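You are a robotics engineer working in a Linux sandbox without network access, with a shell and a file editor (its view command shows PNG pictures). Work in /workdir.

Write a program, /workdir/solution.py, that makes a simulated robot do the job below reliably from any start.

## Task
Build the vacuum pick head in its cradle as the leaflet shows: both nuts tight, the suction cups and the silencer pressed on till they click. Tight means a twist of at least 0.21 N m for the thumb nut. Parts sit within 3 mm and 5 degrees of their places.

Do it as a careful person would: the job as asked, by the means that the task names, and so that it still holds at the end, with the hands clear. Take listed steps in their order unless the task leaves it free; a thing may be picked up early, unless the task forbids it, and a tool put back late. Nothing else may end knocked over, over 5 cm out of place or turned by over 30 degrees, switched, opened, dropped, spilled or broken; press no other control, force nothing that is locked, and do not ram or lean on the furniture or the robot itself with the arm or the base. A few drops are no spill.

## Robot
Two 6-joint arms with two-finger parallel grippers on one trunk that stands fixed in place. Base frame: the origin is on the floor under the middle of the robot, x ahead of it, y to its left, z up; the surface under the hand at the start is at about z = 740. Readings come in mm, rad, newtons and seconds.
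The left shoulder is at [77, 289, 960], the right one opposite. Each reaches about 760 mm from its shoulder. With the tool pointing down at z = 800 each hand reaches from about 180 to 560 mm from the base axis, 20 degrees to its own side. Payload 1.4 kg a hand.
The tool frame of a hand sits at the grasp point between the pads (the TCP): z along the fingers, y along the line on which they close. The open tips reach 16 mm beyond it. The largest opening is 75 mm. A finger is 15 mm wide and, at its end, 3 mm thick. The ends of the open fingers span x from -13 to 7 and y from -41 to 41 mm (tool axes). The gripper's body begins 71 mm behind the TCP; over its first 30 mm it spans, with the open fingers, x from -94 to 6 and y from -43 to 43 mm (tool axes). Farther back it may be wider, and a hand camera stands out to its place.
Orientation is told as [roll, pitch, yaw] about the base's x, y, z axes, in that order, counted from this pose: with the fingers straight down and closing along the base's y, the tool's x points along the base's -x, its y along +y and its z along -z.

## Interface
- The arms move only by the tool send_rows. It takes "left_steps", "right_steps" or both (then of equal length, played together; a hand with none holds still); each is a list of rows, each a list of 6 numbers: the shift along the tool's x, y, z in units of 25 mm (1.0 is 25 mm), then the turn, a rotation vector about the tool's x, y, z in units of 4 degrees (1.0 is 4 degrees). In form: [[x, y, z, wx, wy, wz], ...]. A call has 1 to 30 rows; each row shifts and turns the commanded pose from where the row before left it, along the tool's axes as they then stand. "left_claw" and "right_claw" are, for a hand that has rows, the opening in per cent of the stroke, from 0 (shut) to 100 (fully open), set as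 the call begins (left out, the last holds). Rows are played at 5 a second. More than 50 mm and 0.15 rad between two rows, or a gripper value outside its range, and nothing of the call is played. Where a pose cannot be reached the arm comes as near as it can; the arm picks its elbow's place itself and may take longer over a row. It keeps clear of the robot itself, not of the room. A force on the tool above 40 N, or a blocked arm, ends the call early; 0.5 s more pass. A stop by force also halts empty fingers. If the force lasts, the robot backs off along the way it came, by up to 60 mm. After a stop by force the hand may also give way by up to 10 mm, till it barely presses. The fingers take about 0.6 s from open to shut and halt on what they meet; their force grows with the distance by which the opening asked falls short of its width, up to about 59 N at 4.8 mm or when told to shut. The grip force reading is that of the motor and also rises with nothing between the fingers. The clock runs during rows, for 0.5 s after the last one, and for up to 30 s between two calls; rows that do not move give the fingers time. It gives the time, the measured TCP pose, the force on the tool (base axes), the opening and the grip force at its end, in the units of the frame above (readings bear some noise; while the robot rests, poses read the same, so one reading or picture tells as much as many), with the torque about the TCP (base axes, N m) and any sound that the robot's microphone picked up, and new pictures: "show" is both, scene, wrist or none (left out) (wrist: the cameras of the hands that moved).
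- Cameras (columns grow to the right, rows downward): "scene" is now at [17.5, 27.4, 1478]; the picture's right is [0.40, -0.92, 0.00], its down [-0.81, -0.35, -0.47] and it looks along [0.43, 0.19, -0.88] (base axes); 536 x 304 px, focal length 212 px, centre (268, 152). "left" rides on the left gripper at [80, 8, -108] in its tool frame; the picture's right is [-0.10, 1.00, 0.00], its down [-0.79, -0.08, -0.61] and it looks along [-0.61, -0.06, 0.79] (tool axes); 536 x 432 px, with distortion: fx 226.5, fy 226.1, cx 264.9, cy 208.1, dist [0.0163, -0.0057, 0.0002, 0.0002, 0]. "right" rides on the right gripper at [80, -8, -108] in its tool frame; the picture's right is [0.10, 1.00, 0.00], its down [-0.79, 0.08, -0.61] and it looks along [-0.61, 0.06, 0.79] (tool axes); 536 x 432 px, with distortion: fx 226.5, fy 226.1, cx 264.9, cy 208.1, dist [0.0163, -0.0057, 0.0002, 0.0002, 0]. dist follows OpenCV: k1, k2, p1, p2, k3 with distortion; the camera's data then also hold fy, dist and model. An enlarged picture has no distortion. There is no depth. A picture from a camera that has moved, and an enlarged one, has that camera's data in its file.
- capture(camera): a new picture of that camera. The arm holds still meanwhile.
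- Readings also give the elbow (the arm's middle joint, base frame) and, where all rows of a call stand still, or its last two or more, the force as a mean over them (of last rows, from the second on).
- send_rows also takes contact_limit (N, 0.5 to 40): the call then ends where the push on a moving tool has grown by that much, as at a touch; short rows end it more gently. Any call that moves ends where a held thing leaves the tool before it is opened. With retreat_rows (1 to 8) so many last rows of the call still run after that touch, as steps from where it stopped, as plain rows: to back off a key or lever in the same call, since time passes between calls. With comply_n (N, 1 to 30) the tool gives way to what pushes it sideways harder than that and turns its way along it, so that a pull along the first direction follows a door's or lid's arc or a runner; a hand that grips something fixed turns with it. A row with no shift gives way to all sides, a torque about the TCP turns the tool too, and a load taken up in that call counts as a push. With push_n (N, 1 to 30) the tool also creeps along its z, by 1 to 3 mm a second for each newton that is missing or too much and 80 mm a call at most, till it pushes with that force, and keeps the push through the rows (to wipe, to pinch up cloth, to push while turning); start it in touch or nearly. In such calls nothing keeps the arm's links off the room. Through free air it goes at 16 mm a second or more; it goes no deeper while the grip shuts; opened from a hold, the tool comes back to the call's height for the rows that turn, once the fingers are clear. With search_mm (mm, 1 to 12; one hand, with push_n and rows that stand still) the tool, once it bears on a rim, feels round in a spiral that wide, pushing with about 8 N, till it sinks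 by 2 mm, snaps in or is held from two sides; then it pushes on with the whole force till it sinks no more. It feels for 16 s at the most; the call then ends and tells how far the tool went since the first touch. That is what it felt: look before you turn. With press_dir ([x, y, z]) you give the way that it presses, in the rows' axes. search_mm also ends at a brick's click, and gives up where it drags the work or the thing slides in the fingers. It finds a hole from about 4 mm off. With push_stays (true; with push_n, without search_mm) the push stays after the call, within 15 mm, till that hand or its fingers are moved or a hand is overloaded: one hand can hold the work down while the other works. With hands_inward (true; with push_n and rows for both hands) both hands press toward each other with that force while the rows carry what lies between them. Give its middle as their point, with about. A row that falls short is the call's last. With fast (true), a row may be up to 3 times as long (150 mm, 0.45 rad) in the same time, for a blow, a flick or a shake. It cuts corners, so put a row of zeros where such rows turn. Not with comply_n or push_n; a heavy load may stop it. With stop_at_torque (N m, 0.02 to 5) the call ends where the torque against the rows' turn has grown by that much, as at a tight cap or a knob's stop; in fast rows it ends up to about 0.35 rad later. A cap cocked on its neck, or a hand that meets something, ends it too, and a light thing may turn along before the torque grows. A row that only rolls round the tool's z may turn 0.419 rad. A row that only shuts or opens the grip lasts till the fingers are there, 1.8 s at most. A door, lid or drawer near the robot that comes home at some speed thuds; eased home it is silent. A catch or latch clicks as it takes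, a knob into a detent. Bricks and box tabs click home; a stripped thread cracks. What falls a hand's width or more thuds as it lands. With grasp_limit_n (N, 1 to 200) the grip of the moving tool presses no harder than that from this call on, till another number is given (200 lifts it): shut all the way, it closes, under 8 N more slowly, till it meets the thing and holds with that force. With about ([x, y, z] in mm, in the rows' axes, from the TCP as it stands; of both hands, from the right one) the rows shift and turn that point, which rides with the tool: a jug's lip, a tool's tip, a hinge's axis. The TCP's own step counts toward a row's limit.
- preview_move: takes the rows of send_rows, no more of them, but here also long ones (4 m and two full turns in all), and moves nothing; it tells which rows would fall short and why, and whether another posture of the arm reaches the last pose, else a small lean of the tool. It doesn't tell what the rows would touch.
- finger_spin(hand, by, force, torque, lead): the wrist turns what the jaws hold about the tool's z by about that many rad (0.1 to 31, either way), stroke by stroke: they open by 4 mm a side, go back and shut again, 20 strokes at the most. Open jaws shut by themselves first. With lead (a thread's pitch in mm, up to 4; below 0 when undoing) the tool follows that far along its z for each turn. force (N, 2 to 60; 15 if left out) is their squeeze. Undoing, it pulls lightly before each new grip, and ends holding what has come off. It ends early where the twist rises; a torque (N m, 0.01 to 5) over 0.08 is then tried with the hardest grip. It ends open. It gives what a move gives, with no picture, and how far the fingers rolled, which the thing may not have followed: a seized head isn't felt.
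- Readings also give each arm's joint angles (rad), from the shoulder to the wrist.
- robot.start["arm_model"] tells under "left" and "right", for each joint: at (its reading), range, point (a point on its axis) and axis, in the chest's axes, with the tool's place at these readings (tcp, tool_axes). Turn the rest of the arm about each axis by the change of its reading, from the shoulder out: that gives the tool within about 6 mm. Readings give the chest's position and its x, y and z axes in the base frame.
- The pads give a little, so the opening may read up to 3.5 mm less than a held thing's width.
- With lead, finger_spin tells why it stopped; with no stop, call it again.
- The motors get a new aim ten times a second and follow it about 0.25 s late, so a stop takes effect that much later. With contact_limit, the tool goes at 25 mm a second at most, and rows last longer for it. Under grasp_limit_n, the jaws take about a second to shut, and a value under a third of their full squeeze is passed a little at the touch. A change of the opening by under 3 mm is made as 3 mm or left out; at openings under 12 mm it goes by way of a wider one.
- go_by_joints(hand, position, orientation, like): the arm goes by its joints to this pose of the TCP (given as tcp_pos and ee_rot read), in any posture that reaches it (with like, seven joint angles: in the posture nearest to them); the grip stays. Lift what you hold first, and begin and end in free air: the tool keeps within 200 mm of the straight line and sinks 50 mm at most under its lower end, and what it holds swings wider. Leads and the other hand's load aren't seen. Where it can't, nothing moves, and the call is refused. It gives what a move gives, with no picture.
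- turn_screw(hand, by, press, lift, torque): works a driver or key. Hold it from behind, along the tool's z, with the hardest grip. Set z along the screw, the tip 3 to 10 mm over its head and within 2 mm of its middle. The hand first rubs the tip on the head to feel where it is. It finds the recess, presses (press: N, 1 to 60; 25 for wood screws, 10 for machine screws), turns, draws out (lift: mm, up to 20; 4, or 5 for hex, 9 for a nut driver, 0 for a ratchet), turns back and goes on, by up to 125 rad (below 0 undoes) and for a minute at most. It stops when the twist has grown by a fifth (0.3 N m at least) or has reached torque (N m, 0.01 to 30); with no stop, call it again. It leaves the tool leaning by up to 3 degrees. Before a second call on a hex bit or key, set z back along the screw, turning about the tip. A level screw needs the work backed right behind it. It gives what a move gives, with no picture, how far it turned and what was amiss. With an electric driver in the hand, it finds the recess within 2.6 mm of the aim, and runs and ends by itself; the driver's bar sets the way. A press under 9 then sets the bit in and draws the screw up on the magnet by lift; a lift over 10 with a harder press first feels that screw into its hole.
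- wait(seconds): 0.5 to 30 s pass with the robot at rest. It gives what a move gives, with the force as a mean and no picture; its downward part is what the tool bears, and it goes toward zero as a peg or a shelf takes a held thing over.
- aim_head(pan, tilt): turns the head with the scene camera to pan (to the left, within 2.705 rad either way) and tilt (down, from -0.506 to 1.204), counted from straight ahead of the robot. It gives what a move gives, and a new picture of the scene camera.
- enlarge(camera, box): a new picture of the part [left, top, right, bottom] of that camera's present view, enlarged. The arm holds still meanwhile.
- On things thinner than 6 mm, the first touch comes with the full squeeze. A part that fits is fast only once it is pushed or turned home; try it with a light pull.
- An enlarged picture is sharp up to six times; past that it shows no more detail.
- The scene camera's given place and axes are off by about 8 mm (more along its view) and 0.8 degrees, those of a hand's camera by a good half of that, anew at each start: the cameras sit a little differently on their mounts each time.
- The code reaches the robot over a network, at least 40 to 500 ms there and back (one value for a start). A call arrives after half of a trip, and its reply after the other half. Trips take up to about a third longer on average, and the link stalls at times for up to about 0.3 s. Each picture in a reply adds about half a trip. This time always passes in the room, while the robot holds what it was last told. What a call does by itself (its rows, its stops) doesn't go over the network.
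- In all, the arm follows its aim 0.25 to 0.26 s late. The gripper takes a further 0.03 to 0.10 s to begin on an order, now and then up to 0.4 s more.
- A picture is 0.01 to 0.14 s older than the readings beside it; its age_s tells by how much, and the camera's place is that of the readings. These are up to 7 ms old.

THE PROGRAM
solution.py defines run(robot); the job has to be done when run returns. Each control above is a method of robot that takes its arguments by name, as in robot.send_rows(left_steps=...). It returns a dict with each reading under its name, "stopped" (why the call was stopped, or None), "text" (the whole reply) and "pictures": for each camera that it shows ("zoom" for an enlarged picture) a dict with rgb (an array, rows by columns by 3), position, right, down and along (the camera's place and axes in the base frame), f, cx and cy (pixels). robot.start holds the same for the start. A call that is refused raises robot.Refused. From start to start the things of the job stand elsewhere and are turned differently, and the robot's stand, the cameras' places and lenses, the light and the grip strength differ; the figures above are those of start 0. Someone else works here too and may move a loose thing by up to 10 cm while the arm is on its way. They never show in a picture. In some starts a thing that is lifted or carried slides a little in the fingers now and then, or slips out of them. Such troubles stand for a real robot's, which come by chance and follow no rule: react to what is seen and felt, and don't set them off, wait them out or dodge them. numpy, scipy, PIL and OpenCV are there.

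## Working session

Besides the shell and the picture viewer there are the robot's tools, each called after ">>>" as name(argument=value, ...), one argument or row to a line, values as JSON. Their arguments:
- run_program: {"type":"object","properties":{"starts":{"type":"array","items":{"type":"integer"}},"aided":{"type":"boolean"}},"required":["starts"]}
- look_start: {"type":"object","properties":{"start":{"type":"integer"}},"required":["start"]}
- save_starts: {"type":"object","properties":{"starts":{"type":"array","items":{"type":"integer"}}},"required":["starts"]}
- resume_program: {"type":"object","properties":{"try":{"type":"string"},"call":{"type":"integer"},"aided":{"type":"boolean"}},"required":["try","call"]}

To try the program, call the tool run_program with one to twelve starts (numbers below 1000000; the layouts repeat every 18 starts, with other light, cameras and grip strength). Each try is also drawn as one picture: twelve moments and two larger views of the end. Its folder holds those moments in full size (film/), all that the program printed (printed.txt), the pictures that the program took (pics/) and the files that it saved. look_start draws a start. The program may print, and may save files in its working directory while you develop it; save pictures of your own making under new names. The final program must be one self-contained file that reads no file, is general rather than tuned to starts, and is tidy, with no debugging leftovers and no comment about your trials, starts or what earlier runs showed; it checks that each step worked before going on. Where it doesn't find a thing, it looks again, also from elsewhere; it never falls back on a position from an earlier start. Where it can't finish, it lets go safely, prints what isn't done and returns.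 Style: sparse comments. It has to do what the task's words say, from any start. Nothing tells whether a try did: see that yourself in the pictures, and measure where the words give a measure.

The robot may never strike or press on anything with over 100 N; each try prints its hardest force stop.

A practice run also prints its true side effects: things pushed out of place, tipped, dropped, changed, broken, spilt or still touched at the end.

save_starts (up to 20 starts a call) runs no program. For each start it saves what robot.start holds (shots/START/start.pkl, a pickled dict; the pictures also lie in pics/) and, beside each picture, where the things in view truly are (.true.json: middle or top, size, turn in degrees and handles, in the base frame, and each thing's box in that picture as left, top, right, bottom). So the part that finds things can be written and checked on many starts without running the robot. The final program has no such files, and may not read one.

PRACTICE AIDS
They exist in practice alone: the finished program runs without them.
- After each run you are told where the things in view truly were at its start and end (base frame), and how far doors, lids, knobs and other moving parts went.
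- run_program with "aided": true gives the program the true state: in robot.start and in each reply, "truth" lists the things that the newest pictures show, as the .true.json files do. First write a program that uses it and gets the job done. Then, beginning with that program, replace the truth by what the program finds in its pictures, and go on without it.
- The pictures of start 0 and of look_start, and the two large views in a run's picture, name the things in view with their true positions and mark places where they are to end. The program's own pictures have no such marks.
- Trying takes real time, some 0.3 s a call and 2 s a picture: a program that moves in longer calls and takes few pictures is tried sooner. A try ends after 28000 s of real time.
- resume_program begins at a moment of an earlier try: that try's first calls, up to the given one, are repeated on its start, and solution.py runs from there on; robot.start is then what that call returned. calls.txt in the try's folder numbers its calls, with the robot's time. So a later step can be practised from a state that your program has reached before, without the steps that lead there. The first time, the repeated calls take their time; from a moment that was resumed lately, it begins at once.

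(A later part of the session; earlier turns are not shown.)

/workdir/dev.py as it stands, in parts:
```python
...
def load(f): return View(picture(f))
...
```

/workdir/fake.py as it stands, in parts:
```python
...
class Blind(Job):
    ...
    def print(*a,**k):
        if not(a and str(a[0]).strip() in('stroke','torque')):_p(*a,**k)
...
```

```bash
cd /workdir && cat src/h_hand.py
```

```text
# ---------------------------------------------------------------- handling parts

# the pinch's height on the part and depth along the fingers, the part's width there, the squeeze (N)
GRIPS = {"bar": (18, 8, 30, 200), "manifold": (14, 8, 44, 200), "plate": (4.5, 12.5, 44, 200),
         "filter": (7.7, 13.9, 14, 15), "stem": (30, 8, 10, 200), "cartridge": (32, 10, 12, 40),
         "nut": (11, 11, 30, 200), "silencer": (16, 8, 16, 45), "cup": (17, 8, 20, 32)}
# for grips across a part: the pinch's height, and the lean (degrees) from which the part rights itself
CROSSWISE = {"filter": (5, 22), "stem": (31, 3), "cartridge": (31, 4), "nut": (9.5, 20), "silencer": (15, 14), "cup": (15, 14)}
# for grips at the root of a lying part: the pitch from which they are used, the pinch's height and the width there
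ROOTS = {"stem": (105, 8, 14), "cartridge": (70, 11, 18)}
WEIGHTS = {"bar": 3.0, "manifold": 3.5, "plate": 1.5}
CAUTIONS = 0.5, 0.1, -0.8   # shares of the wanted clearance that a grip must keep, tried in this order
ANY_PITCH = [None, 0] + [s * a for a in (10, 20, 30, 40, 44, 48, 52, 56, 62, 75, 90, 102, 112, 120, 126, 131, 136) for s in (1, -1)]


class Grip:
    """A way to hold a part: by its sides, the fingers pitched (degrees) against its axis, or without a pitch by its ends."""

    def __init__(self, kind, pitch):
        height, self.depth, self.width, self.force = GRIPS[kind]
        self.pitch, lean = pitch, 0
        if pitch is None:
            self.width, self.depth, self.force = SHAPES[kind].hi[2], 11.5, 15
            height = self.width / 2
            self.taking = self.leaving = about(EX, np.pi / 2) @ about(EY, np.pi / 2) @ DOWNWARD
        else:
            if abs(pitch) > 35:
                height, lean = CROSSWISE[kind]
                if kind in ROOTS and abs(pitch) > ROOTS[kind][0]:
                    height, self.width = ROOTS[kind][1:]
                bite = min(5.5, 0.43 * self.width)
                self.depth = 16 - (bite - 5.6 * abs(np.cos(pitch * DEG))) / abs(np.sin(pitch * DEG))
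            self.taking, self.leaving = (about(EY, -a * DEG) @ DOWNWARD for a in (pitch, pitch - np.sign(pitch) * lean))
        self.point = height * UP
        # pitched back, the camera looks along the part and judges its height badly
        self.cost = 3 if pitch is None else -0.08 * pitch * (-35 < pitch < 0 and kind in SMALL)
        self.gap = self.width + 10 if abs(pitch or 0) > 70 else max(self.width, 2 * SHAPES[kind].hi[1] * (kind != "bar")) + 14

    def follow(self, Q):
        """Takes in how the part is truly turned in the hand."""
        self.taking, self.leaving = Q.T, Q.T @ self.taking.T @ self.leaving


class Handling(Stock):
    caution = CAUTIONS[0]
    tried, shunned = (), ()   # poses of the hand that were used for the present part, and those that led to a mishap

    def stances(self, arm, thing, grip, leaving=False, ignore=None, barely=False):
        """Costs and poses of the hand for all the sides from which it could take the thing, or leave it here."""
        step = 180 if thing.kind in LONG else 10 if thing.upright else 5
        azimuths = heading(thing.R[2]) * (thing.kind in SMALL) + np.arange(0, 360, step) * DEG
        R = thing.R @ about(UP, azimuths) @ (grip.leaving if leaving else grip.taking)
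        p = thing.world(grip.point) - grip.depth * R[:, :, 2] + 2 * leaving * UP
        cost = np.full(len(p), np.inf)
        i = np.flatnonzero((R[:, 2, 2] < -0.45) & (np.abs(R[:, 2, 1]) < 0.4) & (norm(flat(p - arm.kin.base)) < 720))
        if len(i):
            q = arm.solve(p[i], R[i])
            above = q + arm.kin.joints(p[i] + self.lift(thing), R[i]) - arm.kin.joints(p[i], R[i])
            margin = arm.kin.margin(np.array([q, above]), 0.2 + 0.4 * max(self.caution, 0) * (not barely)).min(0)
            effort = (12 * np.maximum(0.25 - margin, 0) + 0.25 * q[:, 5] ** 2 + 0.5 * (q[:, 4] - np.pi / 2) ** 2
                      + 4 * np.abs(R[i, 2, 1]) + 8 * (1 + R[i, 2, 2]))
            cost[i] = np.where(margin < 0.04 * (not barely), np.inf, effort)
        i = np.flatnonzero(np.isfinite(cost))
        if len(i):
            points = hand_skin(grip.width + 9 if leaving else grip.gap)
            need = np.clip(0.06 * norm((points - grip.depth * UP)[:, ::2]), 1.2, 8)
            sunk = max((ground(thing.corners, self.things, -8) - thing.corners[:, 2]).max(), 0)   # an error of the map
            P = points @ R[i].transpose(0, 2, 1) + p[i, None] + sunk * UP
            P[:, points[:, 2] > 6, 2] += 3.5 * (not thing.upright)   # beside a lying part the fingertips may rest on the mat
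            d = self.distance(P.reshape(-1, 3), [thing, ignore, arm.held], 20)
            room = (d.reshape(len(i), -1) / need).min(1)
            cost[i] += np.where(room < (-1 if barely else self.caution), np.inf, 0.8 * np.maximum(2.5 - room, 0) ** 2)
        i = np.flatnonzero(np.isfinite(cost))
        if len(i) and thing.kind in SMALL:
            eyes = np.repeat(p[i] + self.lift(thing, 10) + R[i] @ arm.mount[0], 6, 0)
            P = np.tile(thing.middle + np.kron([[1], [-1]], [20 * EX, 12 * EY, 0.4 * thing.height * thing.axis]), (len(i), 1))
            screens = [t for t in self.things if t.kind == "stand" or not leaving and t is not thing and norm(t.p - thing.p) < 200]
            risk = 2 * np.any([t.shape.hides(t.local(P), t.local(eyes)) for t in screens], 0).reshape(-1, 6).mean(1)
            for p0, R0 in self.shunned:
                risk += np.exp(-(norm(p[i] - p0) / 25) ** 2 - (norm(turn_of(R[i] @ R0.T)) / 0.5) ** 2)
            cost[i] += np.where((risk > 1.7) & (self.caution > 0) & (not barely), np.inf, 6 * risk)
            if leaving and thing.kind in PRESSED:   # a press swings the commanded pose, which has to clear the robot too
                cost[i] += 0.06 * np.maximum(110 - self.stand.shape.distance(self.stand.local(p[i] + R[i] @ arm.mount[0])), 0)
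        return cost, p, R

    def stance(self, *arguments):
        cost, p, R = self.stances(*arguments)
        k = cost.argmin()
        return cost[k], p[k], R[k]

    def takes(self, thing, pitches):
        """The ways (cost, arm, grip) to take a thing, the cheapest first."""
        takes = [(self.stance(arm, thing, grip)[0] + grip.cost, arm, grip)
                 for arm in self.arms for grip in (Grip(thing.kind, pitch) for pitch in pitches)]
        return sorted((take for take in takes if take[0] < np.inf), key=lambda take: take[0])

    def transfer(self, thing, goals, takes):
        """The cheapest (cost, arm, grip, goal) to bring a thing to one of the goals."""
        best, goals = (np.inf, None, None, None), takes and list(goals)
        for cost, arm, grip in takes:
            for goal in goals:
                if cost + 0.5 < best[0]:
                    total = cost + self.stance(arm, goal, grip, True, thing)[0]
                    if total < best[0]:
                        best = total, arm, grip, goal
        return best

    def upward(self, p):
        """The way up from a point, for each mm of height; near the robot's stand it leans away."""
        return UP + EX * np.clip((self.stand.corners[:, 0].max() + 45 - p[0]) / 50, 0, 0.6)

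    def lift(self, thing, more=0):
        return (more + (55 if thing.kind in LONG else 35)) * self.upward(thing.middle)

    def look(self, arm, thing):
        """Fits a thing on the bench to a close picture, and tells whether it is there."""
        if thing.kind in LONG:
            view = arm.picture()
            for tilt, reach in ((0.004, 6), (0.04, 15)):
                free = Freedom([thing], thing.middle, [4, 4, reach / 3, tilt, tilt, 0.03], thing.R)
                snap(view, [thing], self.blockers(), free, [reach, reach, 0, 0, 0, reach / 200], 1.5)
                if refine([view], [thing], self.blockers(), [free], 4, 6) > 0.66:
                    return True
            return False
        searches = [(0, 3)] + [([r, r, 0, 0, 0, 0.15 * (not thing.upright)], 1.5) for r in (4, 11)]
        best = best_fit(arm.close_up(thing.corners, 12), thing, self.blockers(),
                        lambda t: loose(t, rise=1.0 if t.kind == "stem" else 2.0), searches)
        if best.match > 0.6:
            thing.p, thing.R, thing.match = best.p, best.R, best.match
        return best.match > 0.6

    def slip(self, arm, thing, share=1.0):
        p, R = arm.pose()
        roll = 0.03 if thing.kind == "cup" else 0.01
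        return Freedom([thing], p + 10 * R[:, 2], share * np.array([1.5, 0.5, 1.5, roll, 0.08, 0.01]), R)

    def inspect(self, arm):
        """Fits the held thing to a close picture."""
        thing = arm.held
        view = arm.picture() if thing.kind in LONG else arm.close_up(thing.corners, 8)
        self.refit(arm, view)
        arm.hold(thing)
        arm.way.follow(arm.grip[1])

    def refit(self, arm, view):
        """Follows a thing that has slid or turned in the fingers."""
        thing, blockers = arm.held, hand_parts(*arm.pose(), arm.gap) + self.built
        if thing.kind in LONG:
            searches = [(0, 2.5), ([7, 0, 7, 0, 0.15, 0], 1.5)]
        else:
            searches = [(0, 1.2), (0, 2.5), ([5, 0, 0, 0, 0, 0], 1.2), ([7, 0, 7, 0.12, 0.45, 0], 1.5)]
        best = best_fit(view, thing, blockers, lambda t: self.slip(arm, t), searches[:1])
        if best.match < (0.72 if thing.kind in LONG else 0.96):
            other = best_fit(view, thing, blockers, lambda t: self.slip(arm, t), searches)
            if other.match > max(best.match + (0.15 if thing.kind in LONG else 0.02), 0.66):
                best = other
        thing.p, thing.R, thing.match = best.p, best.R, best.match

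    def aim(self, arm, thing, grip, p, R):
        """Corrects the hand's pose for a grip by a look at the thing."""
        before = thing.copy()
        if not self.look(arm, thing):
            raise Failed(f"the {thing.kind} is not where it was")
        Q = thing.R @ before.R.T if thing.kind in LONG else swing(before.axis, thing.axis)
        if abs(before.axis[2]) < 0.2:
            Q = about(UP, heading(thing.axis) - heading(before.axis))
        return thing.world(grip.point) + Q @ (p - before.world(grip.point)), Q @ R

    def pick(self, arm, thing, grip):
        self.use(arm)
        self.last = thing
        _, p, R = self.stance(arm, thing, grip)
        self.tried += ((p, R),)
        self.travel(arm, arm.solve(p + self.lift(thing, 10), R), grip.gap)
        self.locate(arm)
        p, R = self.aim(arm, thing, grip, p, R)
        if self.caution > 0.1 and arm.kin.margin(arm.solve(p + self.lift(thing), R), 0.36) < -0.01:
            raise Failed(f"the {thing.kind} is at the very end of the {arm.side} arm's reach")
        arm.reach(p + (min(thing.corners[:, 2].max() - p[2], 12) + 21) * self.upward(thing.middle), R, 2.0, slack=3)
        if thing.kind == "filter" and thing.upright:
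            arm.reach(p + 4 * UP, R, tries=0)
            with suppress(Failed):
                p, R = self.aim(arm, thing, grip, p, R)
        self.origin = thing.copy(), p, R
        arm.reach(p, R, 0.9 if thing.kind == "filter" else 1.2, 100 if thing.kind in LONG else 25, tries=4)
        arm.fingers(0, grip.force)
        widths = [grip.width] + [GRIPS[thing.kind][2], 2 * thing.shape.hi[1]] * (not thing.upright and grip.pitch is not None)
        if not min(widths) - 4.5 < arm.gap < max(widths) + 3:
            raise Failed(f"the {thing.kind} was missed")
        p, R = arm.pose()
        arm.hold(thing)
        offset, Q = arm.grip
        side = Q[:, 1] if thing.kind in LONG else Q[:, 2] if grip.pitch is None else unit(EY - Q[:, 2] * Q[1, 2])
        centred = swing(side * np.sign(side[1]), EY) @ Q
        arm.grip = (offset + Q @ grip.point) * [1, 0, 1] - centred @ grip.point, centred
        arm.load, arm.way = WEIGHTS.get(thing.kind, 0.0), grip
        arm.glide(arm.line(p + self.lift(thing), R, 10))
        self.inspect(arm)

    def hand_for(self, arm, goal, R=None):
        """The hand's pose near orientation R that gives the held thing this pose."""
        offset, Q = arm.grip
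        R = arm.pose()[1] if R is None else R
        if goal.kind in LONG:
            R = max((goal.R @ about(UP, a) @ Q.T for a in (0, np.pi)), key=lambda S: (S * R).sum())
        else:
            R = swing(R @ Q[:, 2], goal.axis) @ R
        return goal.p - R @ offset, R

    def delivery(self, arm, goal):
        """How the hand is best turned to leave the held thing at the goal."""
        cost, p, R = self.stance(arm, goal, arm.way, True, None, True)
        if cost == np.inf:
            raise Failed(f"the {goal.kind} sits askew in the fingers")
        self.tried += ((p, R),)
        return R

    def release(self, arm, rise=30, gap=None):
        arm.held, arm.load, wedged = None, 0.0, arm.stopped == MEETS
        arm.relax()
        if arm.shut:
            arm.fingers(max(gap or 0, arm.gap + 11))
        p, R = arm.pose()
        if wedged:
            p = p + 6 * EX
            arm.play(arm.line(p, R, 6))
        arm.glide(arm.line(p + rise * self.upward(p), R, 10))

    def free_spots(self, arms):
        """Places on the mat with room around them, the handiest for these arms first."""
        P = lattice(np.arange(230, 520, 12.0), np.arange(-300, 600, 12.0), [MAT + 5])
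        room = np.min([t.shape.distance(t.local(P)) for t in self.things if t.kind != "mat"], 0)
        far = np.max([norm(flat(P - arm.kin.base)) for arm in arms], 0)
        merit = np.minimum(room, 90) - 0.25 * np.maximum(far - 430, 0)
        usable, spots = (room > 26) & (far < 580) & (ground(P, self.things, -28) > TABLE), []
        for k in np.argsort(-merit):
            if usable[k] and all(norm(P[k] - spot) > 50 for spot in spots):
                spots.append(P[k] - 5 * UP)
        return spots[:14]

    def lying(self, kind, spots, count):
        return [posed(kind, spot + SHAPES[kind].hi[1] * UP, about(UP, a) @ EX)
                for spot in spots for a in np.arange(count) * 2 * np.pi / count]

    def put_down(self, arm, place):
        thing, grip = arm.held, arm.way
        R = self.delivery(arm, place)
        pose = place.copy()
        pose.move(0, swing(place.axis, R @ grip.taking[2]), place.middle)
        pose.p[2] += place.corners[:, 2].min() - pose.corners[:, 2].min()
        p, R = self.hand_for(arm, pose, R)
        self.travel(arm, arm.solve(p + self.lift(place), R), speed=0.7)
        self.locate(arm)
        self.inspect(arm)
        p, R = self.hand_for(arm, pose, R)
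        arm.reach(p + 5 * UP, R, 2.5, tries=2)
        arm.play(arm.line(p - 1.5 * UP, R, 3))
        self.release(arm, 35)
        thing.p, thing.R = place.p, place.R
        if not self.look(arm, thing):
            raise Failed(f"the {thing.kind} did not stay as it was put down")

    def put_back(self, arm):
        """Puts the held thing where it came from or on a free spot, lying if it cannot be stood up."""
        kind, (origin, p, R) = arm.held.kind, self.origin
        spots = self.free_spots([arm])[:8] if kind in SMALL else []
        places = [origin] + [Thing(kind, spot) for spot in spots] + self.lying(kind, spots[:3], 4)
        costs = [self.stance(arm, t, arm.way, True)[0] + 20 * (not t.upright) for t in places]
        if min(costs) < np.inf:
            return self.put_down(arm, places[np.argmin(costs)])
        self.travel(arm, arm.solve(p + self.lift(origin), R), speed=0.7)
        arm.play(arm.line(p + UP, R, 5))
        self.release(arm)

    def direct(self, thing, goal):
        """The best way to take an upright thing straight to its goal, with the fingers as steep as the goal allows."""
        steep = 10 if thing.kind in ("filter", "nut") else 20
        if thing.kind in LONG or all(self.stance(arm, goal, Grip(goal.kind, pitch), True)[0] > 6
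                                     for arm in self.arms for pitch in (0, steep)):
            steep = 30
        return self.transfer(thing, [goal], self.takes(thing, range(-steep, steep + 1, 10)))

    def next_move(self, thing, goal):
        """A move that brings a part nearer to standing where a hand can take it to its goal."""
        kind, shared, takes = thing.kind, self.free_spots(self.arms), self.takes(thing, ANY_PITCH)
        spots = shared + [spot for arm in self.arms for spot in self.free_spots([arm])[:6]]
        standing = [Thing(kind, spot) for spot in spots]
        handy = islice((t for t in standing if self.direct(t, goal)[0] < np.inf), 8)
        if thing.upright:
            return self.transfer(thing, handy, takes)
        if kind == "filter":   # either end may point up
            twin, handy = posed(kind, thing.middle, -thing.axis), list(handy)
            pose, cost = (thing.p, thing.R), self.transfer(thing, handy, takes)[0]
            thing.p, thing.R = twin.p, twin.R
            if self.transfer(thing, handy, self.takes(thing, ANY_PITCH))[0] >= cost:
                thing.p, thing.R = pose
            takes = self.takes(thing, ANY_PITCH)
        raisable = (t for t in self.lying(kind, spots[::-1], 12)
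                    if self.transfer(t, standing, self.takes(t, (-44, -48, -52, 56, 62)))[0] < 12)
        central = self.lying(kind, [spot for spot in shared[:3] if norm(spot - thing.middle) > 120], 6)
        for places in (handy, standing, islice(raisable, 16), central):
            plan = self.transfer(thing, places, takes)
            if plan[1]:
                break
        return plan

    def fetch(self, goal):
        """Ends with a part for this goal upright in a hand, and returns that arm."""
        self.caution, *bolder = CAUTIONS
        for _ in range(7):
            if not self.spare(goal.kind):
                self.search(goal.kind)
            parts = sorted(self.spare(goal.kind), key=lambda t: (not t.upright, norm(t.p - goal.p)))
            for thing in parts:
                _, arm, grip, _ = self.direct(thing, goal) if thing.upright else (None,) * 4
                if arm:
                    self.pick(arm, thing, grip)
                    return arm
            for thing in parts if goal.kind in SMALL else []:
                _, arm, grip, place = self.next_move(thing, goal)
                if arm:
                    self.pick(arm, thing, grip)
                    self.put_down(arm, place)
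                    break
            else:
                if not bolder:
                    break
                self.caution = bolder.pop(0)
        self.last = parts[0]
        raise Failed(f"the {goal.kind} cannot be taken from where it is")
```

```bash
cd /workdir && awk '$2>680 && $2<1000' runs/031_start151/calls.txt | awk '{printf "%s:%s:%s ", $1,$2,substr($4,1,3)}' ; echo; ls runs/031_start151/pics | grep png | sed 's/.png//' | sort -n | awk -F_ '$1>400 && $1<640' | tr '\n' ' '; cat mont.py
```

```text
356:680.3:sen 357:681.6:sen 358:682.8:sen 359:684.0:sen 360:690.9:sen 361:692.9:sen 362:693.2:enl 363:698.7:sen 364:699.0:cap 365:708.2:enl 366:710.7:sen 367:711.9:sen 368:713.1:sen 369:714.3:sen 370:715.5:sen 371:718.0:sen 372:719.4:sen 373:720.6:sen 374:722.4:sen 375:722.7:enl 376:729.5:sen 377:730.6:go_ 378:731.6:sen 379:732.6:go_ 380:733.6:sen 381:737.7:sen 382:738.0:cap 383:740.5:enl 384:742.8:sen 385:744.1:sen 386:745.3:sen 387:746.5:sen 388:748.1:sen 389:749.3:sen 390:750.5:sen 391:751.8:sen 392:753.0:sen 393:754.2:sen 394:755.4:sen 395:756.6:sen 396:757.9:sen 397:759.7:sen 398:761.1:sen 399:762.3:sen 400:764.4:sen 401:768.6:sen 402:769.6:go_ 403:770.7:sen 404:771.7:go_ 405:772.7:sen 406:773.0:enl 407:773.5:enl 408:774.0:enl 409:774.4:enl 410:774.9:enl 411:775.3:enl 412:775.8:enl 413:776.3:enl 414:776.7:enl 415:783.6:sen 416:783.9:cap 417:786.4:enl 418:794.2:sen 419:794.6:cap 420:797.8:enl 421:800.0:sen 422:801.6:sen 423:802.8:sen 424:804.0:sen 425:806.6:sen 426:808.5:sen 427:808.8:enl 428:815.5:sen 429:815.8:cap 430:818.2:enl 431:820.8:sen 432:822.0:sen 433:823.2:sen 434:824.9:sen 435:825.9:sen 436:827.1:sen 437:828.9:sen 438:829.3:enl 439:832.6:sen 440:832.9:cap 441:833.9:enl 442:836.0:sen 443:837.2:sen 444:838.4:sen 445:839.7:sen 446:841.7:sen 447:842.9:sen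 448:844.1:sen 449:845.3:sen 450:846.6:sen 451:849.2:sen 452:851.0:sen 453:851.3:enl 454:856.1:sen 455:856.5:cap 456:857.9:enl 457:860.1:sen 458:860.5:enl 459:863.7:sen 460:864.0:enl 461:866.3:sen 462:866.7:enl 463:868.3:sen 464:870.2:sen 465:870.5:enl 466:874.5:sen 467:874.8:cap 468:875.3:cap 469:878.1:sen 470:879.5:sen 471:880.8:sen 472:882.0:sen 473:883.2:sen 474:884.8:sen 475:887.0:sen 476:887.4:cap 477:887.9:enl 478:893.0:sen 479:893.3:cap 480:894.5:enl 481:895.0:enl 482:895.6:enl 483:898.2:sen 484:899.5:sen 485:900.7:sen 486:901.0:enl 487:901.6:enl 488:902.1:enl 489:904.1:sen 490:905.5:sen 491:906.8:sen 492:907.1:enl 493:907.6:enl 494:908.1:enl 495:909.7:sen 496:910.9:sen 497:912.1:sen 498:912.5:enl 499:913.0:enl 500:913.5:enl 501:917.3:sen 502:917.7:enl 503:918.1:enl 504:918.7:enl 505:921.1:sen 506:921.4:enl 507:921.9:enl 508:922.5:enl 509:924.0:sen 510:925.3:sen 511:927.1:sen 512:927.4:cap 513:932.3:sen 514:932.6:cap 515:933.9:enl 516:936.1:sen 517:937.6:sen 518:938.8:sen 519:940.4:sen 520:942.2:sen 521:942.5:enl 522:946.1:sen 523:946.4:cap 524:948.8:enl 525:951.3:sen 526:952.5:sen 527:953.8:sen 528:955.1:sen 529:955.4:enl 530:956.9:sen 531:957.2:enl 532:960.0:sen 533:960.4:enl 534:961.9:sen 535:963.3:sen 536:964.7:sen 537:965.9:sen 538:967.2:sen 539:968.4:sen 540:968.7:enl 541:971.5:sen 542:972.6:sen 543:973.8:sen 544:975.5:sen 545:979.6:sen 546:980.0:cap 547:981.2:enl 548:985.6:sen 549:986.0:cap 550:987.0:enl 551:991.6:sen 552:992.0:cap 553:993.1:enl 554:995.2:sen 555:996.5:sen 556:997.8:sen 557:998.1:enl 
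403_zoom 405_right 406_zoom 416_zoom 424_left 425_zoom 449_zoom 450_zoom 451_zoom 452_zoom 453_zoom 454_zoom 455_zoom 456_zoom 457_zoom 459_left 460_zoom 462_left 463_zoom 470_zoom 473_left 474_zoom 482_zoom 484_left 485_zoom 497_zoom 499_left 500_zoom 503_zoom 505_zoom 507_zoom 510_zoom 512_left 513_left 521_left 522_zoom 524_left 525_zoom 526_zoom 527_zoom 531_zoom 532_zoom 533_zoom 538_zoom 539_zoom 540_zoom 544_zoom 545_zoom 546_zoom 548_zoom 549_zoom 550_zoom 552_zoom 553_zoom 554_zoom 558_left 560_left 561_zoom 567_zoom 569_left 570_zoom 576_zoom 578_zoom 580_zoom 587_zoom 593_left 594_zoom 596_left 597_zoom 599_left 600_zoom 604_zoom 610_zoom 615_zoom 620_zoom 625_zoom 630_zoom 636_zoom import sys
from PIL import Image, ImageDraw
def mont(fs,out,cols=2,scale=1.0,label=True):
    ims=[Image.open(f).convert('RGB') for f in fs]
    w=int(max(i.size[0] for i in ims)*scale);h=int(max(i.size[1] for i in ims)*scale)
    rows=(len(ims)+cols-1)//cols
    W=Image.new('RGB',(w*cols,h*rows))
    for k,(i,f) in enumerate(zip(ims,fs)):
        i=i.resize((int(i.size[0]*scale),int(i.size[1]*scale)),Image.LANCZOS)
        if label: ImageDraw.Draw(i).text((3,3),f.split('/')[-1],fill=(255,0,255))
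        W.paste(i,((k%cols)*w,(k//cols)*h))
    W.save(out)
if __name__=='__main__':
    mont(sys.argv[4:],sys.argv[1],int(sys.argv[2]),float(sys.argv[3]))
```

```bash
cd /workdir && cat src/e_arm.py src/f_bench.py
```

```text
# ---------------------------------------------------------------- arms

STROKE = 75.0
MEETS = "it would meet the robot"


class Failed(Exception):
    pass


def hand_parts(p, R, gap):
    fingers = [Thing("finger", p + R[:, 1] * s * gap / 2, R * [1, s, 1]) for s in (1, -1)]
    return fingers + [Thing("palm", p, R)]


def skin(shape, steps):
    """Points on a shape's surface, with a spacing for each solid."""
    points = [shape.corners]
    for v, step in zip(shape.solids, steps):
        for a, b, c in v[ConvexHull(v).simplices]:
            n = int(max(norm(b - a), norm(c - a), norm(c - b)) / step * 1.5) + 1
            w = lattice(range(n + 1), range(n + 1)) / n
            P = a + w[w.sum(1) <= 1] @ [b - a, c - a]
            points.append(P[np.unique((P / step).round(), axis=0, return_index=True)[1]])
    return np.vstack(points)


FINGER_SKIN = skin(SHAPES["finger"], (4, 7, 14))
BODY_SKIN = np.vstack([skin(SHAPES["palm"], (20, 40)), skin(SHAPES["camera"], (9, 12))])


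def hand_skin(gap):
    finger = FINGER_SKIN + EY * gap / 2
    return np.vstack([finger, finger * [1, -1, 1], BODY_SKIN])


class Arm:
    """One arm: its readings, its command, and a learnt model of where the hand truly is."""
    LAG = np.array([2.5, 11, 6, 6, 3.5, 4]) * 1e-3
    STIFFNESS = np.array([80, 80, 80, 10, 10, 10]) * 1e3

    def __init__(self, robot, side):
        self.robot, self.side = robot, side
        self.kin = Kinematics(side, robot.start["arm_model"][side]["range"])
        self.samples, self.weights = [], None
        self.held, self.grip, self.way, self.load = None, None, None, 0.0
        self.heard, self.stopped = "", None
        self.shut = self.nudged = self.adrift = False
        self.other = None
        self.read(robot.start)
        self.command, self.sag = self.reading, np.zeros(6)
        view = View(robot.start["pictures"][side])
        self.lens = view
        self.mount = (view.p - self.reading[0]) @ self.reading[1], self.reading[1].T @ view.R

    def read(self, reply):
        side = self.side
        self.reading = (np.array(reply[side + "_tcp_pos"], float),
                        Rotation.from_euler("xyz", reply[side + "_ee_rot"]).as_matrix() @ DOWNWARD)
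        self.q = self.kin.joints(*self.reading)
        self.gap = reply[side + "_finger_gap"]
        self.force, self.twist = np.array(reply[side + "_force"], float), reply[side + "_moment"][2]
        self.heard += str(reply.get("heard") or "")

    def jacobian(self, q):
        p, R = self.kin.pose(q)
        moved, turned_ = self.kin.pose((q[:, None] + 1e-4 * np.eye(6)).reshape(-1, 6))
        spin = turn_of(turned_ @ np.repeat(R, 6, 0).transpose(0, 2, 1))
        return np.c_[moved - np.repeat(p, 6, 0), spin].reshape(-1, 6, 6).transpose(0, 2, 1) * 1e4

    def features(self, q):
        """How joint offsets and offsets of the hand and of the map would displace the hand, each by its spread."""
        (p, R), J = self.kin.pose(q), self.jacobian(q)
        F = np.zeros((len(q), 6, 19))
        F[:, :, :6] = J * 2.5 * DEG
        F[:, :3, 6:9], F[:, 3:, 9:12] = 8 * R, 1.5 * DEG * R
        F[:, :3, 12:15] = np.diag([10, 10, 8])
        F[:, :3, 15:18] = 6 * about(UP, -q[:, 0] * self.kin.mirror[1])
        F[:, :, 18] = J[:, :, 1] * norm(flat(p - self.kin.base))[:, None] / 400 * DEG
        return F

    def kernel(self, a, b):
        near = np.exp(-0.5 * (norm(a[:, None] - b) / 0.35) ** 2) + 0.3 * np.exp(-norm(a[:, None] - b) / 0.12)
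        local = np.diag([1.2, 1.2, 1.2, 0.35 * DEG, 0.35 * DEG, 0.35 * DEG]) ** 2
        return self.features(a).reshape(-1, 19) @ self.features(b).reshape(-1, 19).T + np.kron(near, local)

    def learn(self, palm, doubt):
        """Takes in where the hand was seen to be at the present reading."""
        error = np.r_[palm.p - self.reading[0], turn_of(palm.R @ self.reading[1].T)]
        self.samples = [s for s in self.samples if norm(s[0] - self.q) > 0.12][-40:] + [(self.q, error, doubt)]
        q, errors, doubts = (np.array(a) for a in zip(*self.samples))
        doubts[:-1] += np.diag([0.8] * 3 + [0.3 * DEG] * 3) ** 2
        self.weights = q, np.linalg.solve(self.kernel(q, q) + block_diag(*doubts), errors.ravel())
        self.carry()

    def error(self, q):
        if self.weights is None:
            return np.zeros(q.shape)
        return (self.kernel(q.reshape(-1, 6), self.weights[0]) @ self.weights[1]).reshape(q.shape)

    def pose(self, q=None):
        q = self.q if q is None else q
        (p, R), e = self.kin.pose(q), self.error(q)
        return p + e[..., :3], turn(e[..., 3:]) @ R

    def solve(self, p, R):
        """The joint readings at which the hand truly has this pose."""
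        q = self.kin.joints(p, R)
        for _ in range(4 if q.size < 150 else 2):
            e = self.error(q)
            q = self.kin.joints(p - e[..., :3], turn(-e[..., 3:]) @ R)
        return q

    @property
    def aim(self):
        return self.kin.joints(*self.command) - self.sag - self.strain(self.q, self.load * UP)[0]

    def rows(self, postures):
        rows = []
        for p, R in zip(*self.kin.pose(postures + self.sag + self.strain(postures, self.load * UP))):
            p0, R0 = self.command
            rows.append(np.r_[(p - p0) @ R0 / 25, turn_of(R0.T @ R) / (4 * DEG)].round(6).tolist())
            self.command = p, R
        return rows

    def lengths(self, way):
        """The steps between these postures, in rows."""
        p, R = self.kin.pose(way)
        return np.maximum(norm(np.diff(p, axis=0)) / 46, norm(turn_of(R[1:] @ R[:-1].transpose(0, 2, 1))) / 0.14)

    def paced(self, postures, speed=1.0):
        """Postures, one for each row, along the way from the command through these; it eases in and out."""
        way = np.vstack([np.linspace(a, b, 24) for a, b in chain([self.aim, *postures])])
        length = np.r_[0, np.cumsum(self.lengths(way) / speed + 1e-9)]
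        for n in range(1, 400):
            k = np.arange(n)
            pace = np.minimum(1, 0.25 + 0.35 * np.minimum(k, n - 1 - k))
            if pace.sum() >= length[-1]:
                break
        return list(np.stack([np.interp(np.cumsum(pace) / pace.sum() * length[-1], length, j) for j in way.T], 1))

    def take(self, reply):
        self.read(reply)
        self.stopped = reply["stopped"] or "would meet" in reply["text"] and MEETS
        if self.stopped:
            self.other.read(reply)
            for arm in (self, self.other):
                arm.command, arm.adrift = arm.reading, True
        if self.stopped == MEETS:   # steps that were cut short have passed for sag
            self.sag = np.zeros(6)
        self.carry()
        return reply

    def reset(self, q):
        """A stop leaves the command of both arms only roughly known; a move by the joints sets it anew."""
        p, R = self.kin.pose(q)
        with suppress(self.robot.Refused):
            reply = self.robot.go_by_joints(hand=self.side, position=p.tolist(), like=np.insert(q, 2, 0).tolist(),
                                            orientation=Rotation.from_matrix(R @ DOWNWARD).as_euler("xyz").tolist())
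            self.command, self.sag, self.adrift = (p, R), np.zeros(6), False
            self.take(reply)
            self.play([q])

    def carry(self):
        if self.held is not None:
            p, R = self.pose()
            self.held.p, self.held.R = p + R @ self.grip[0], R @ self.grip[1]

    def hold(self, thing):
        p, R = self.pose()
        self.held, self.grip = thing, ((thing.p - p) @ R, R.T @ thing.R)

    def play(self, postures, gap=None, **options):
        if gap is not None:
            options[self.side + "_claw"], self.shut = float(np.clip(100 * gap / STROKE, 0, 100)), gap == 0
        way, self.nudged = np.array([self.aim, *postures]), False
        pieces = 1 + (self.lengths(way) / (3.1 if options.get("fast") else 1.04)).astype(int)
        postures = np.vstack([np.linspace(a, b, n + 1)[1:] for (a, b), n in zip(chain(way), pieces)])
        for k in range(0, len(postures), 30):
            before = self.command
            try:
                self.take(self.robot.send_rows(**{self.side + "_steps": self.rows(postures[k:k + 30])}, **options))
            except self.robot.Refused as refusal:
                self.command = before
                raise Failed(f"a move was refused: {refusal}")
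            if self.held is not None and self.gap < 3:
                raise Failed(f"the {self.held.kind} slipped out of the fingers")
            if self.stopped:
                break

    def lead(self, step):
        """How far the command has to be ahead for the joints to make this step against their friction."""
        return self.LAG * np.clip(step / 0.002, -1, 1)

    def glide(self, postures, gap=None, **options):
        """A move through free air; what the arm falls short by beyond its friction is sag, and is made up for from then on."""
        before = self.q if len(postures) < 4 else postures[-4]
        gain = 0.6 if norm(postures[-1] - self.q) > 0.3 else 0.25
        self.play(postures, gap, **options)
        if self.stopped:
            raise Failed(f"the {self.side} arm was stopped: {self.stopped}")
        lead, moved = self.aim - self.q, self.q - before
        friction = np.where(np.abs(moved) > 0.003, lead + gain * (self.lead(moved) - lead), lead)
        self.sag = np.clip(self.sag + lead - np.clip(friction, -1.4 * self.LAG, 1.4 * self.LAG), -0.04, 0.04)

    def line(self, p, R, pace):
        """Postures for a short way to this pose, pace mm a row; going down, it lines up first."""
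        p0, R0 = self.pose()
        w = turn_of(R @ R0.T)
        n = int(np.ceil(max(norm(p - p0), 150 * norm(w)) / pace + 1e-6))
        f = np.r_[np.arange(1, n), [n - 0.25] * (n > 1), n][:, None] / n
        early = np.minimum(1, 2 * f) if p[2] < p0[2] and norm(flat(p - p0)) < 8 else f
        q = self.solve(p0 + (f * UP + early * (1 - UP)) * (p - p0), turn(early * w) @ R0)
        return self.leading(q.clip(self.kin.low, self.kin.high))

    def leading(self, q):
        lead, postures = np.clip(self.aim - self.q, -self.LAG, self.LAG), []
        for a, b in chain([self.q, *q]):
            lead = np.clip(lead + 2 * self.lead(b - a), -self.LAG, self.LAG)
            postures.append(b + lead)
        return postures

    def reach(self, p, R, tolerance=1.0, lever=25.0, pace=8.0, tries=5, slack=1.0):
        """Goes straight to a pose and nudges the hand till the readings agree; the height counts less by slack."""
        goal = self.solve(p, R)
        if self.kin.margin(goal) < -0.01:
            raise Failed(f"out of the {self.side} arm's reach")
        J = self.jacobian(goal[None])[0] * np.array([1, 1, 1 / slack, lever, lever, lever])[:, None]
        if norm(J @ (goal - self.q)) > 3 or norm(self.pose()[0] - p) > 5:
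            self.glide(self.line(p, R, pace))
        aim = self.q
        for n in range(2 * tries):
            miss = J @ (goal - self.q)
            if norm(miss) < tolerance * np.clip(0.65 + 0.35 * n, 1, 2.2):
                break
            step = np.linalg.solve(J.T @ J + 25 ** 2 * np.eye(6), J.T @ miss)
            aim = aim + step * (0.7 if n else 1)
            self.play([aim + self.lead(step), aim])
            self.nudged = True
            if self.stopped:
                break

    def fingers(self, gap, force=200):
        rest = self.aim if self.nudged else self.q
        self.play([rest] * (2 if gap else 3 if force > 60 else 6), gap, grasp_limit_n=force)

    def relax(self):
        if np.abs(self.aim - self.q).max() > 0.015:
            self.play(self.paced([self.q], 0.6))

    def strain(self, q, force):
        """How far the command has to lie from these postures for the tool to press with this force."""
        return (force[..., None] * self.jacobian(np.atleast_2d(q))[:, :3]).sum(1) / self.STIFFNESS

    def limbs(self):
        q1, q2, q3, q4 = self.q[:4]
        out = about(UP, -q1) @ EX * self.kin.mirror
        p, parts = self.kin.base + self.kin.SHOULDER * out + self.error(self.q)[:3], []
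        for kind, length, a in (("limb", self.kin.UPPER, q2), ("limb", self.kin.FORE, q2 + q3 + self.kin.KINK),
                                ("wrist", self.kin.LINK, q2 + q3 + q4)):
            way = np.sin(a) * out + np.cos(a) * UP
            parts.append(Thing(kind, p, swing(UP, way)))
            p = p + length * way
        return parts + [Thing("camera", *self.pose())]

    def view(self, picture):
        return self.anchored(View(picture), *self.pose())

    def anchored(self, view, p, R):
        view.p, view.R = p + R @ self.mount[0], R @ self.mount[1]
        return view

    def picture(self):
        return self.view(self.robot.capture(camera=self.side)["pictures"][self.side])

    def close_up(self, P, margin):
        """An enlarged picture of these points."""
        frame = framing(self.anchored(self.lens, *self.pose()), P, margin)
        return self.view(self.robot.enlarge(camera=self.side, box=frame)["pictures"]["zoom"])


def framing(view, P, margin):
    X = (np.reshape(P, (-1, 3)) - view.p) @ view.R
    uv = view.centre + view.f * np.vstack([(X[:, :2] + m) / np.maximum(X[:, 2:], 20) for m in (margin, -margin)])
    half = view.size * np.clip((np.ptp(uv, axis=0) / view.size).max(), 1 / 6, 0.9) / 2
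    middle = np.clip((uv.min(0) + uv.max(0)) / 2, half, view.size - half)
    return [int(v) for v in np.r_[middle - half, middle + half]]


# ---------------------------------------------------------------- the bench: map, looking and moving

class Bench:
    def __init__(self, robot):
        self.robot = robot
        self.arms = self.left, self.right = Arm(robot, "left"), Arm(robot, "right")
        self.left.other, self.right.other = self.right, self.left
        self.things = [Thing("stand", [0, 0, 0])]
        self.built = []
        self.head = self.last = self.origin = None
        self.chance = np.random.default_rng(0)

    def all(self, *kinds):
        return [t for t in self.things if t.kind in kinds]

    @property
    def stand(self):
        return self.all("stand")[0]

    def blockers(self):
        things = [t for t in self.things if t.kind != "mat"]
        return things + [part for a in self.arms for part in hand_parts(*a.pose(), a.gap)]

    def distance(self, P, ignore=(), limit=30.0):
        """Distance of points from everything on the bench, up to a limit."""
        d = np.minimum(P[:, 2] - TABLE, limit)
        for t in self.things:
            if t in ignore:
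                continue
            corners = t.corners
            i = np.flatnonzero(P[:, 2] < corners[:, 2].max() + limit)
            i = i[((P[i] > corners.min(0) - limit) & (P[i] < corners.max(0) + limit)).all(1)]
            if len(i):
                d[i] = np.minimum(d[i], t.shape.distance(t.local(P[i])))
            if t.kind == "stand":
                below = corners[:, 2].min() - P[:, 2]   # the hand can only come under the plate on a slant
                d = np.minimum(d, np.maximum(P[:, 0] - corners[:, 0].max() + 0.5 * below, -below))
            if t.kind == "basket":
                d = np.minimum(d, P[:, 1] - corners[:, 1].min() - 10)   # the wall runs along its far side
        return d

    def clearance(self, points, p, R, ignore=(), limit=30.0):
        """For each pose, the least distance of these points of the tool frame."""
        parts = np.array_split(np.arange(len(p)), len(p) // 100 + 1)
        return np.concatenate([self.distance((points @ R[i].transpose(0, 2, 1) + p[i, None]).reshape(-1, 3), ignore, limit)
                               .reshape(len(i), len(points)).min(1) for i in parts])

    def raised(self, arm, q, height, draw):
        """A posture with the hand lifted toward this height as far as the joints allow, drawn in if it is far out."""
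        p, R = arm.kin.pose(q)
        inward = unit(flat(arm.kin.base - p)) * (norm(flat(p - arm.kin.base)) > 400) + EX * (p[0] < 290)
        share, draws = lattice([1, 0.7, 0.4], [draw, draw + 0.4, draw + 1]).T[:, :, None]
        options = arm.kin.joints(p + max(height - p[2], 0) * share * (UP + draws * inward), R)
        return next(iter(options[arm.kin.margin(options) > 0.03]), q - np.eye(6)[1] * np.clip((height - p[2]) / 400, 0, 0.3))

    def route(self, arm, goal, gap):
        """Postures that lead to the goal well clear of everything."""
        points = hand_skin(max(gap or 0, arm.gap))
        if arm.held is not None:
            points = np.vstack([points, skin(arm.held.shape, (10,)) @ arm.grip[1].T + arm.grip[0]])
        p, R = arm.pose(np.array([arm.q, goal]))
        room = self.clearance(points, p, R, [arm.held])
        best = -12, None
        for height, draw in [(0, 0)] + [(h, d) for h in (820, 850, 880, 915, 950) for d in (0, 0.6)]:
            a, b = (self.raised(arm, q, height, draw) for q in (arm.q, goal))
            vias = [a, self.raised(arm, (a + b) / 2, height, 0), b, goal]
            at, turned_ = arm.pose(np.vstack([np.linspace(a, b, 3 + int(norm(b - a) / 0.05)) for a, b in chain([arm.q] + vias)]))
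            need = np.minimum(22, (room - 1 + 0.3 * norm(at[:, None] - p)).min(1))
            spare = (self.clearance(points, at, turned_, [arm.held]) - need).min()
            if spare > best[0]:
                best = spare, vias
            if spare >= 0:
                break
        if best[1] is None:
            raise Failed(f"no clear way for the {arm.side} arm")
        return best[1]

    def travel(self, arm, goal, gap=None, speed=1.0):
        if arm.kin.margin(goal) < -0.01:
            raise Failed(f"out of the {arm.side} arm's reach")
        arm.glide(arm.paced(self.route(arm, goal, gap), speed), gap)

    def together(self, goals):
        ways = [arm.paced([goal]) for arm, goal in zip(self.arms, goals)]
        n = max(map(len, ways))
        ways = [way + way[-1:] * (n - len(way)) for way in ways]
        for k in range(0, n, 30):
            reply = self.robot.send_rows(**{a.side + "_steps": a.rows(way[k:k + 30]) for a, way in zip(self.arms, ways)})
            for arm in self.arms:
                arm.take(reply)
            if reply["stopped"]:
                raise Failed(reply["stopped"])

    def calibrate(self, arm):
        """Finds the camera's place on the hand from the open fingertips."""
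        for nod in (0.25, -0.5, 0.25):
            p, R = arm.pose()
            fingers = hand_parts(p, R, arm.gap)[:2]
            view = arm.close_up([f.world([0, 0, 6]) for f in fingers], 20)
            mount = Freedom([view], p, [6, 6, 6, 0.006, 0.006, 0.009], view.R)
            snap(view, fingers, [], mount, [16, 16, 20, 0, 0, 0], 1.3)
            if refine([view], fingers, [], [mount], 1.5, 5) > 0.6:
                arm.mount = (view.p - p) @ R, R.T @ view.R
                return
            arm.glide(arm.paced([arm.q + nod * np.eye(6)[3]]))
        raise Failed(f"the {arm.side} fingers were not seen")

    def locate(self, arm):
        """Finds where the hand truly is by fitting the map to its camera's picture."""
        view = arm.picture()
        palm = Thing("palm", *arm.pose())
        step = max((view.p[2] - MAT) / 75, 1.5)
        best = 0.0, palm, None
        for wide in range(0 if arm.samples else 2, 9):
            p, R = palm.p + (wide > 2) * self.chance.normal(0, [12, 12, 5]), palm.R
            arm.anchored(view, p, R)
            hand = hand_parts(p, R, arm.gap) + ([arm.held.copy()] if arm.held is not None else [])
            blockers = hand + self.all("stand", "basket")
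            marks = [t.copy() for t in self.things if t not in blockers and t is not arm.held
                     and (t.kind not in SMALL or view.shows(t.p, -40))]
            compact = [t for t in marks if t.kind != "leaflet"]
            shift, twist = [(4, 0.025), (8, 0.05), (15, 0.1)][min(wide, 2)]
            free = Freedom([view] + hand, p, [shift] * 3 + [twist] * 3)
            if wide > 1:
                snap(view, compact, blockers, free, [0, 0, 0, 0.17, 0.17, 0.14], step * 1.3)
            if wide:
                snap(view, compact, blockers, free, [14, 14, 8, 0, 0, 0.04], step * 0.8)
            refine([view], compact, blockers, [free], step * 2.2, 5)
            slack = [Freedom([t], t.p, [4, 4, 2, 0.02, 0.01, 0.02] if t.kind == "leaflet" else [1, 1, 0.4, 0.002, 0.002, 0.004])
                     for t in marks if not any(t.p @ t.p == b.p @ b.p for b in self.built)]
            refine([view], marks, blockers, [free] + slack, step * 1.4, 4)
            seen = np.minimum([t.seen for t in marks], 80)
            score = seen @ [t.match for t in marks] / (seen.sum() + 10)
            if score > best[0]:
                best = score, hand[2], free.doubt
            if best[0] > (0.7 if arm.samples and wide > 1 else 0.8):
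                break
        if best[0] > (0.62 if arm.samples else 0.68):
            arm.learn(*best[1:])
            self.stand.p = flat(np.mean([error[:3] for a in self.arms for _, error, _ in a.samples], 0))
        return arm.anchored(view, *arm.pose())

    def from_above(self, P, margin):
        """An enlarged picture of these points by the scene camera."""
        view = View(self.robot.enlarge(camera="scene", box=framing(self.head, P, margin))["pictures"]["zoom"])
        view.p, view.R, view.screens = self.head.p, self.head.R, self.left.limbs() + self.right.limbs()
        return view

    def parked(self, arm):
        return np.array([-0.25 if arm is self.left else 0.05, -0.1, 1.5, 0.5, np.pi / 2, 0])

    def park(self, arm):
        if norm(arm.q - self.parked(arm)) > 0.2:
            self.travel(arm, self.parked(arm))
        if arm.adrift:
            arm.reset(self.parked(arm))

    def use(self, arm):
        """Gets the other arm out of the way, and this one its bearings."""
        self.park(arm.other)
        if arm.adrift:
            self.park(arm)
        anchor = self.all("cradle", "rack")[-(arm is self.right)].p
        for back in (0, 60, -60):
            if not arm.samples:
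                p = np.array([np.clip(anchor[0] - 100, 300, 380) - back / 2, anchor[1] + 50 + back, 930])
                self.travel(arm, arm.kin.joints(p, about(EY, -0.1) @ DOWNWARD))
                self.locate(arm)
        if not arm.samples:
            raise Failed(f"the {arm.side} hand did not find its bearings")
```

```bash
cd /workdir && ls runs/031_start151/pics | grep png | sed 's/.png//' | sort -n | awk -F_ '$1>350 && $1<410' | tr '\n' ' '; P=runs/031_start151/pics; python mont.py tmp/a.png 3 0.8 runs/031_start151/film/05_691s.png $P/403_zoom.png $P/405_right.png $P/406_zoom.png $P/416_zoom.png $P/424_left.png $P/425_zoom.png $P/452_zoom.png $P/459_left.png; for n in 403_zoom 405_right 406_zoom 416_zoom 424_left 459_left; do python -c "
import json,sys
d=json.load(open('$P/$n.json'));print('$n',{k:d[k] for k in d if k in('position','along')})"; done
```

```text
351_zoom 354_left 355_zoom 360_zoom 362_left 363_zoom 368_zoom 371_zoom 375_zoom 379_right 380_zoom 403_zoom 405_right 406_zoom 403_zoom {'position': [420.4, -121.5, 832.5], 'along': [0.8876, -0.0627, -0.4562]}
405_right {'position': [290.6, -63.9, 879.7], 'along': [0.6384, 0.5647, -0.523]}
406_zoom {'position': [291.2, -65.3, 877.3], 'along': [0.6432, 0.5621, -0.5199]}
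416_zoom {'position': [302.5, -60.5, 874.6], 'along': [0.65, 0.5756, -0.4963]}
424_left {'position': [372.0, 26.4, 948.4], 'along': [0.2943, -0.0834, -0.952]}
459_left {'position': [331.5, 191.8, 989.4], 'along': [0.7328, -0.3786, -0.5654]}
```

View /workdir/tmp/a.png

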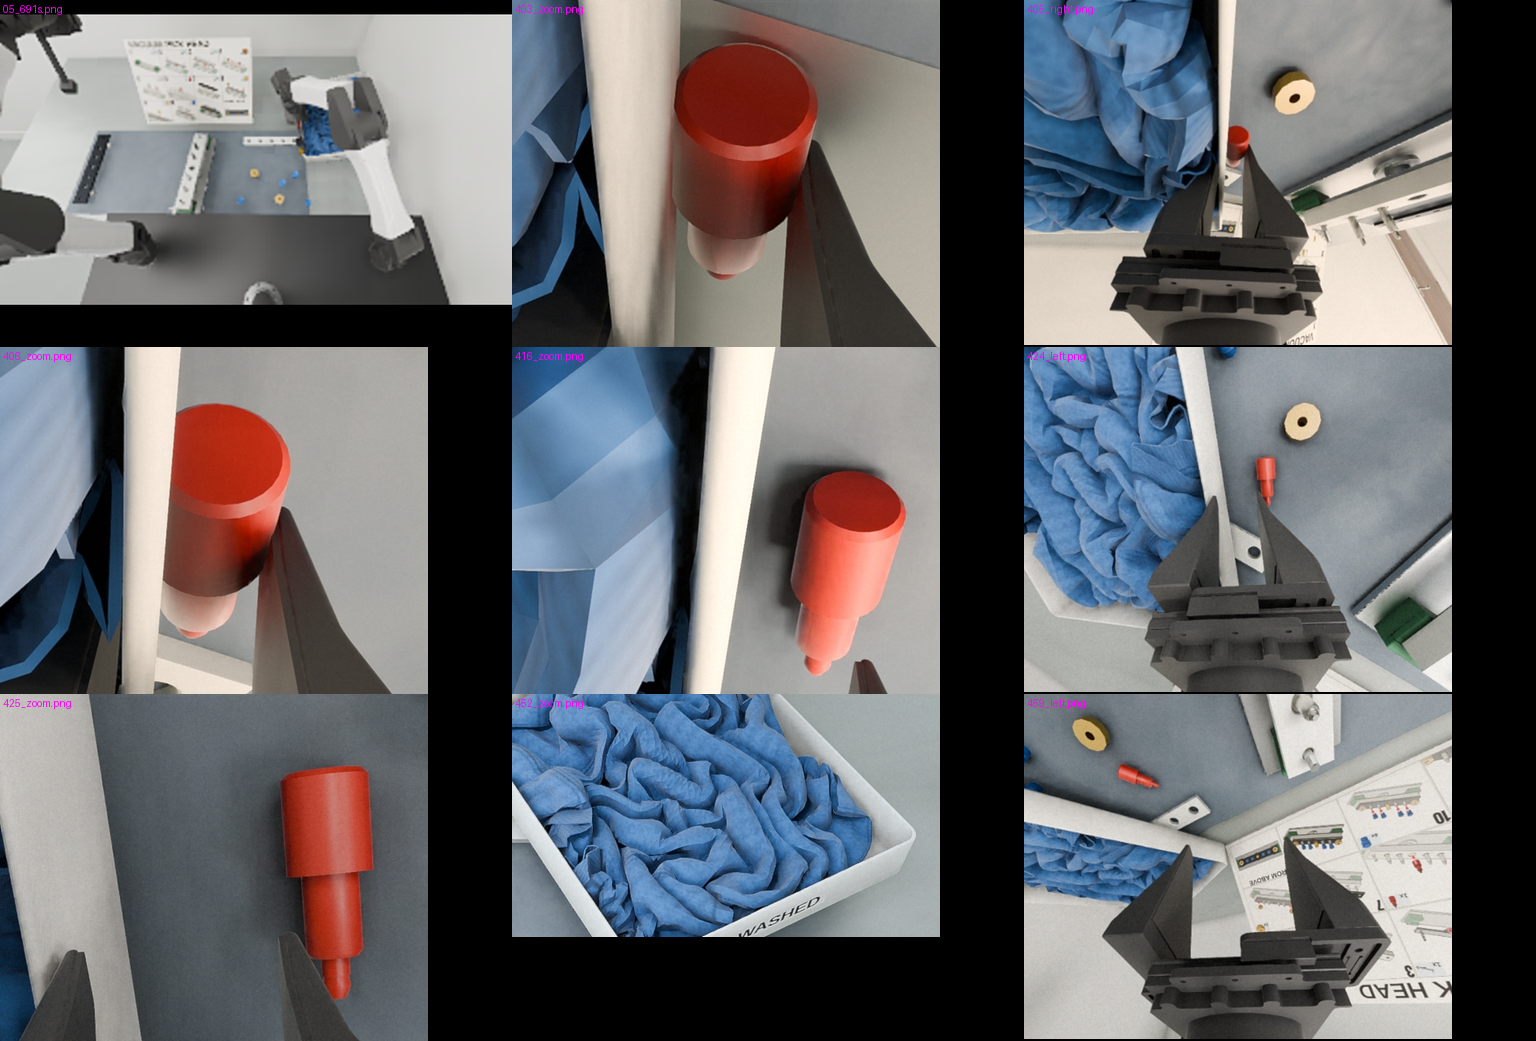

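```bash
cd /workdir && P=runs/031_start151/pics; ls $P | grep png | sed 's/.png//' | sort -n | head -40 | tr '\n' ' '; python mont.py tmp/a.png 3 0.8 $P/379_right.png $P/380_zoom.png $(ls $P/*.png | sort | sed -n '1,200p' | grep -E "/0?(09|12|1[5-9])_" | head -7); for n in 379_right 380_zoom; do python -c "
import json,sys
d=json.load(open('$P/$n.json'));print('$n',{k:d[k] for k in d if k in('position','along')})"; done; grep -n -i "basket" src/*.py; ls -d runs/*start{7,25,43,61,79,97,115,133} 2>/dev/null; ls shots
```

```text
000_left 000_right 000_scene 002_zoom 003_zoom 004_scene 005_zoom 006_zoom 007_zoom 008_zoom 009_zoom 010_zoom 011_zoom 012_zoom 013_zoom 016_right 018_right 020_zoom 021_zoom 022_zoom 023_zoom 025_zoom 027_zoom 029_zoom 031_zoom 033_zoom 035_zoom 037_zoom 038_zoom 043_left 046_left 047_zoom 050_left 051_left 060_left 061_zoom 064_left 065_zoom 066_zoom 070_zoom 379_right {'position': [422.7, -126.5, 885.2], 'along': [0.8899, -0.0671, -0.4512]}
380_zoom {'position': [422.7, -126.5, 885.1], 'along': [0.8898, -0.0672, -0.4514]}
src/b_shapes.py:149:def basket_shape(x=161.0, y=127.0, height=57.5):
src/b_shapes.py:177:    "basket": basket_shape(),
src/d_find.py:76:    if kind == "basket":
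src/d_find.py:95:    z = {"plate": MAT + 9, "mat": TABLE, "leaflet": TABLE, "basket": TABLE}.get(kind, MAT) + floor
src/d_find.py:369:    for kind in ("plate", "cradle", "manifold", "bar", "rack", "mat", "leaflet", "basket"):
src/d_find.py:374:        z = {"plate": MAT + 9, "mat": TABLE, "leaflet": TABLE, "basket": TABLE}.get(kind, MAT)
src/d_find.py:379:        if kind in ("mat", "basket"):
src/f_bench.py:40:            if t.kind == "basket":
src/f_bench.py:120:            blockers = hand + self.all("stand", "basket")
src/g_find.py:64:                clear = np.isin(np.arange(len(P)), unhidden(view, P, self.all("stand", "basket", "cradle", "manifold")))
runs/009_start25
runs/019_start7
runs/020_start7
runs/023_start43
runs/024_start61
runs/027_start97
runs/030_start115
0
1
10
11
12
13
14
15
16
17
2
3
4
5
6
7
8
9
```

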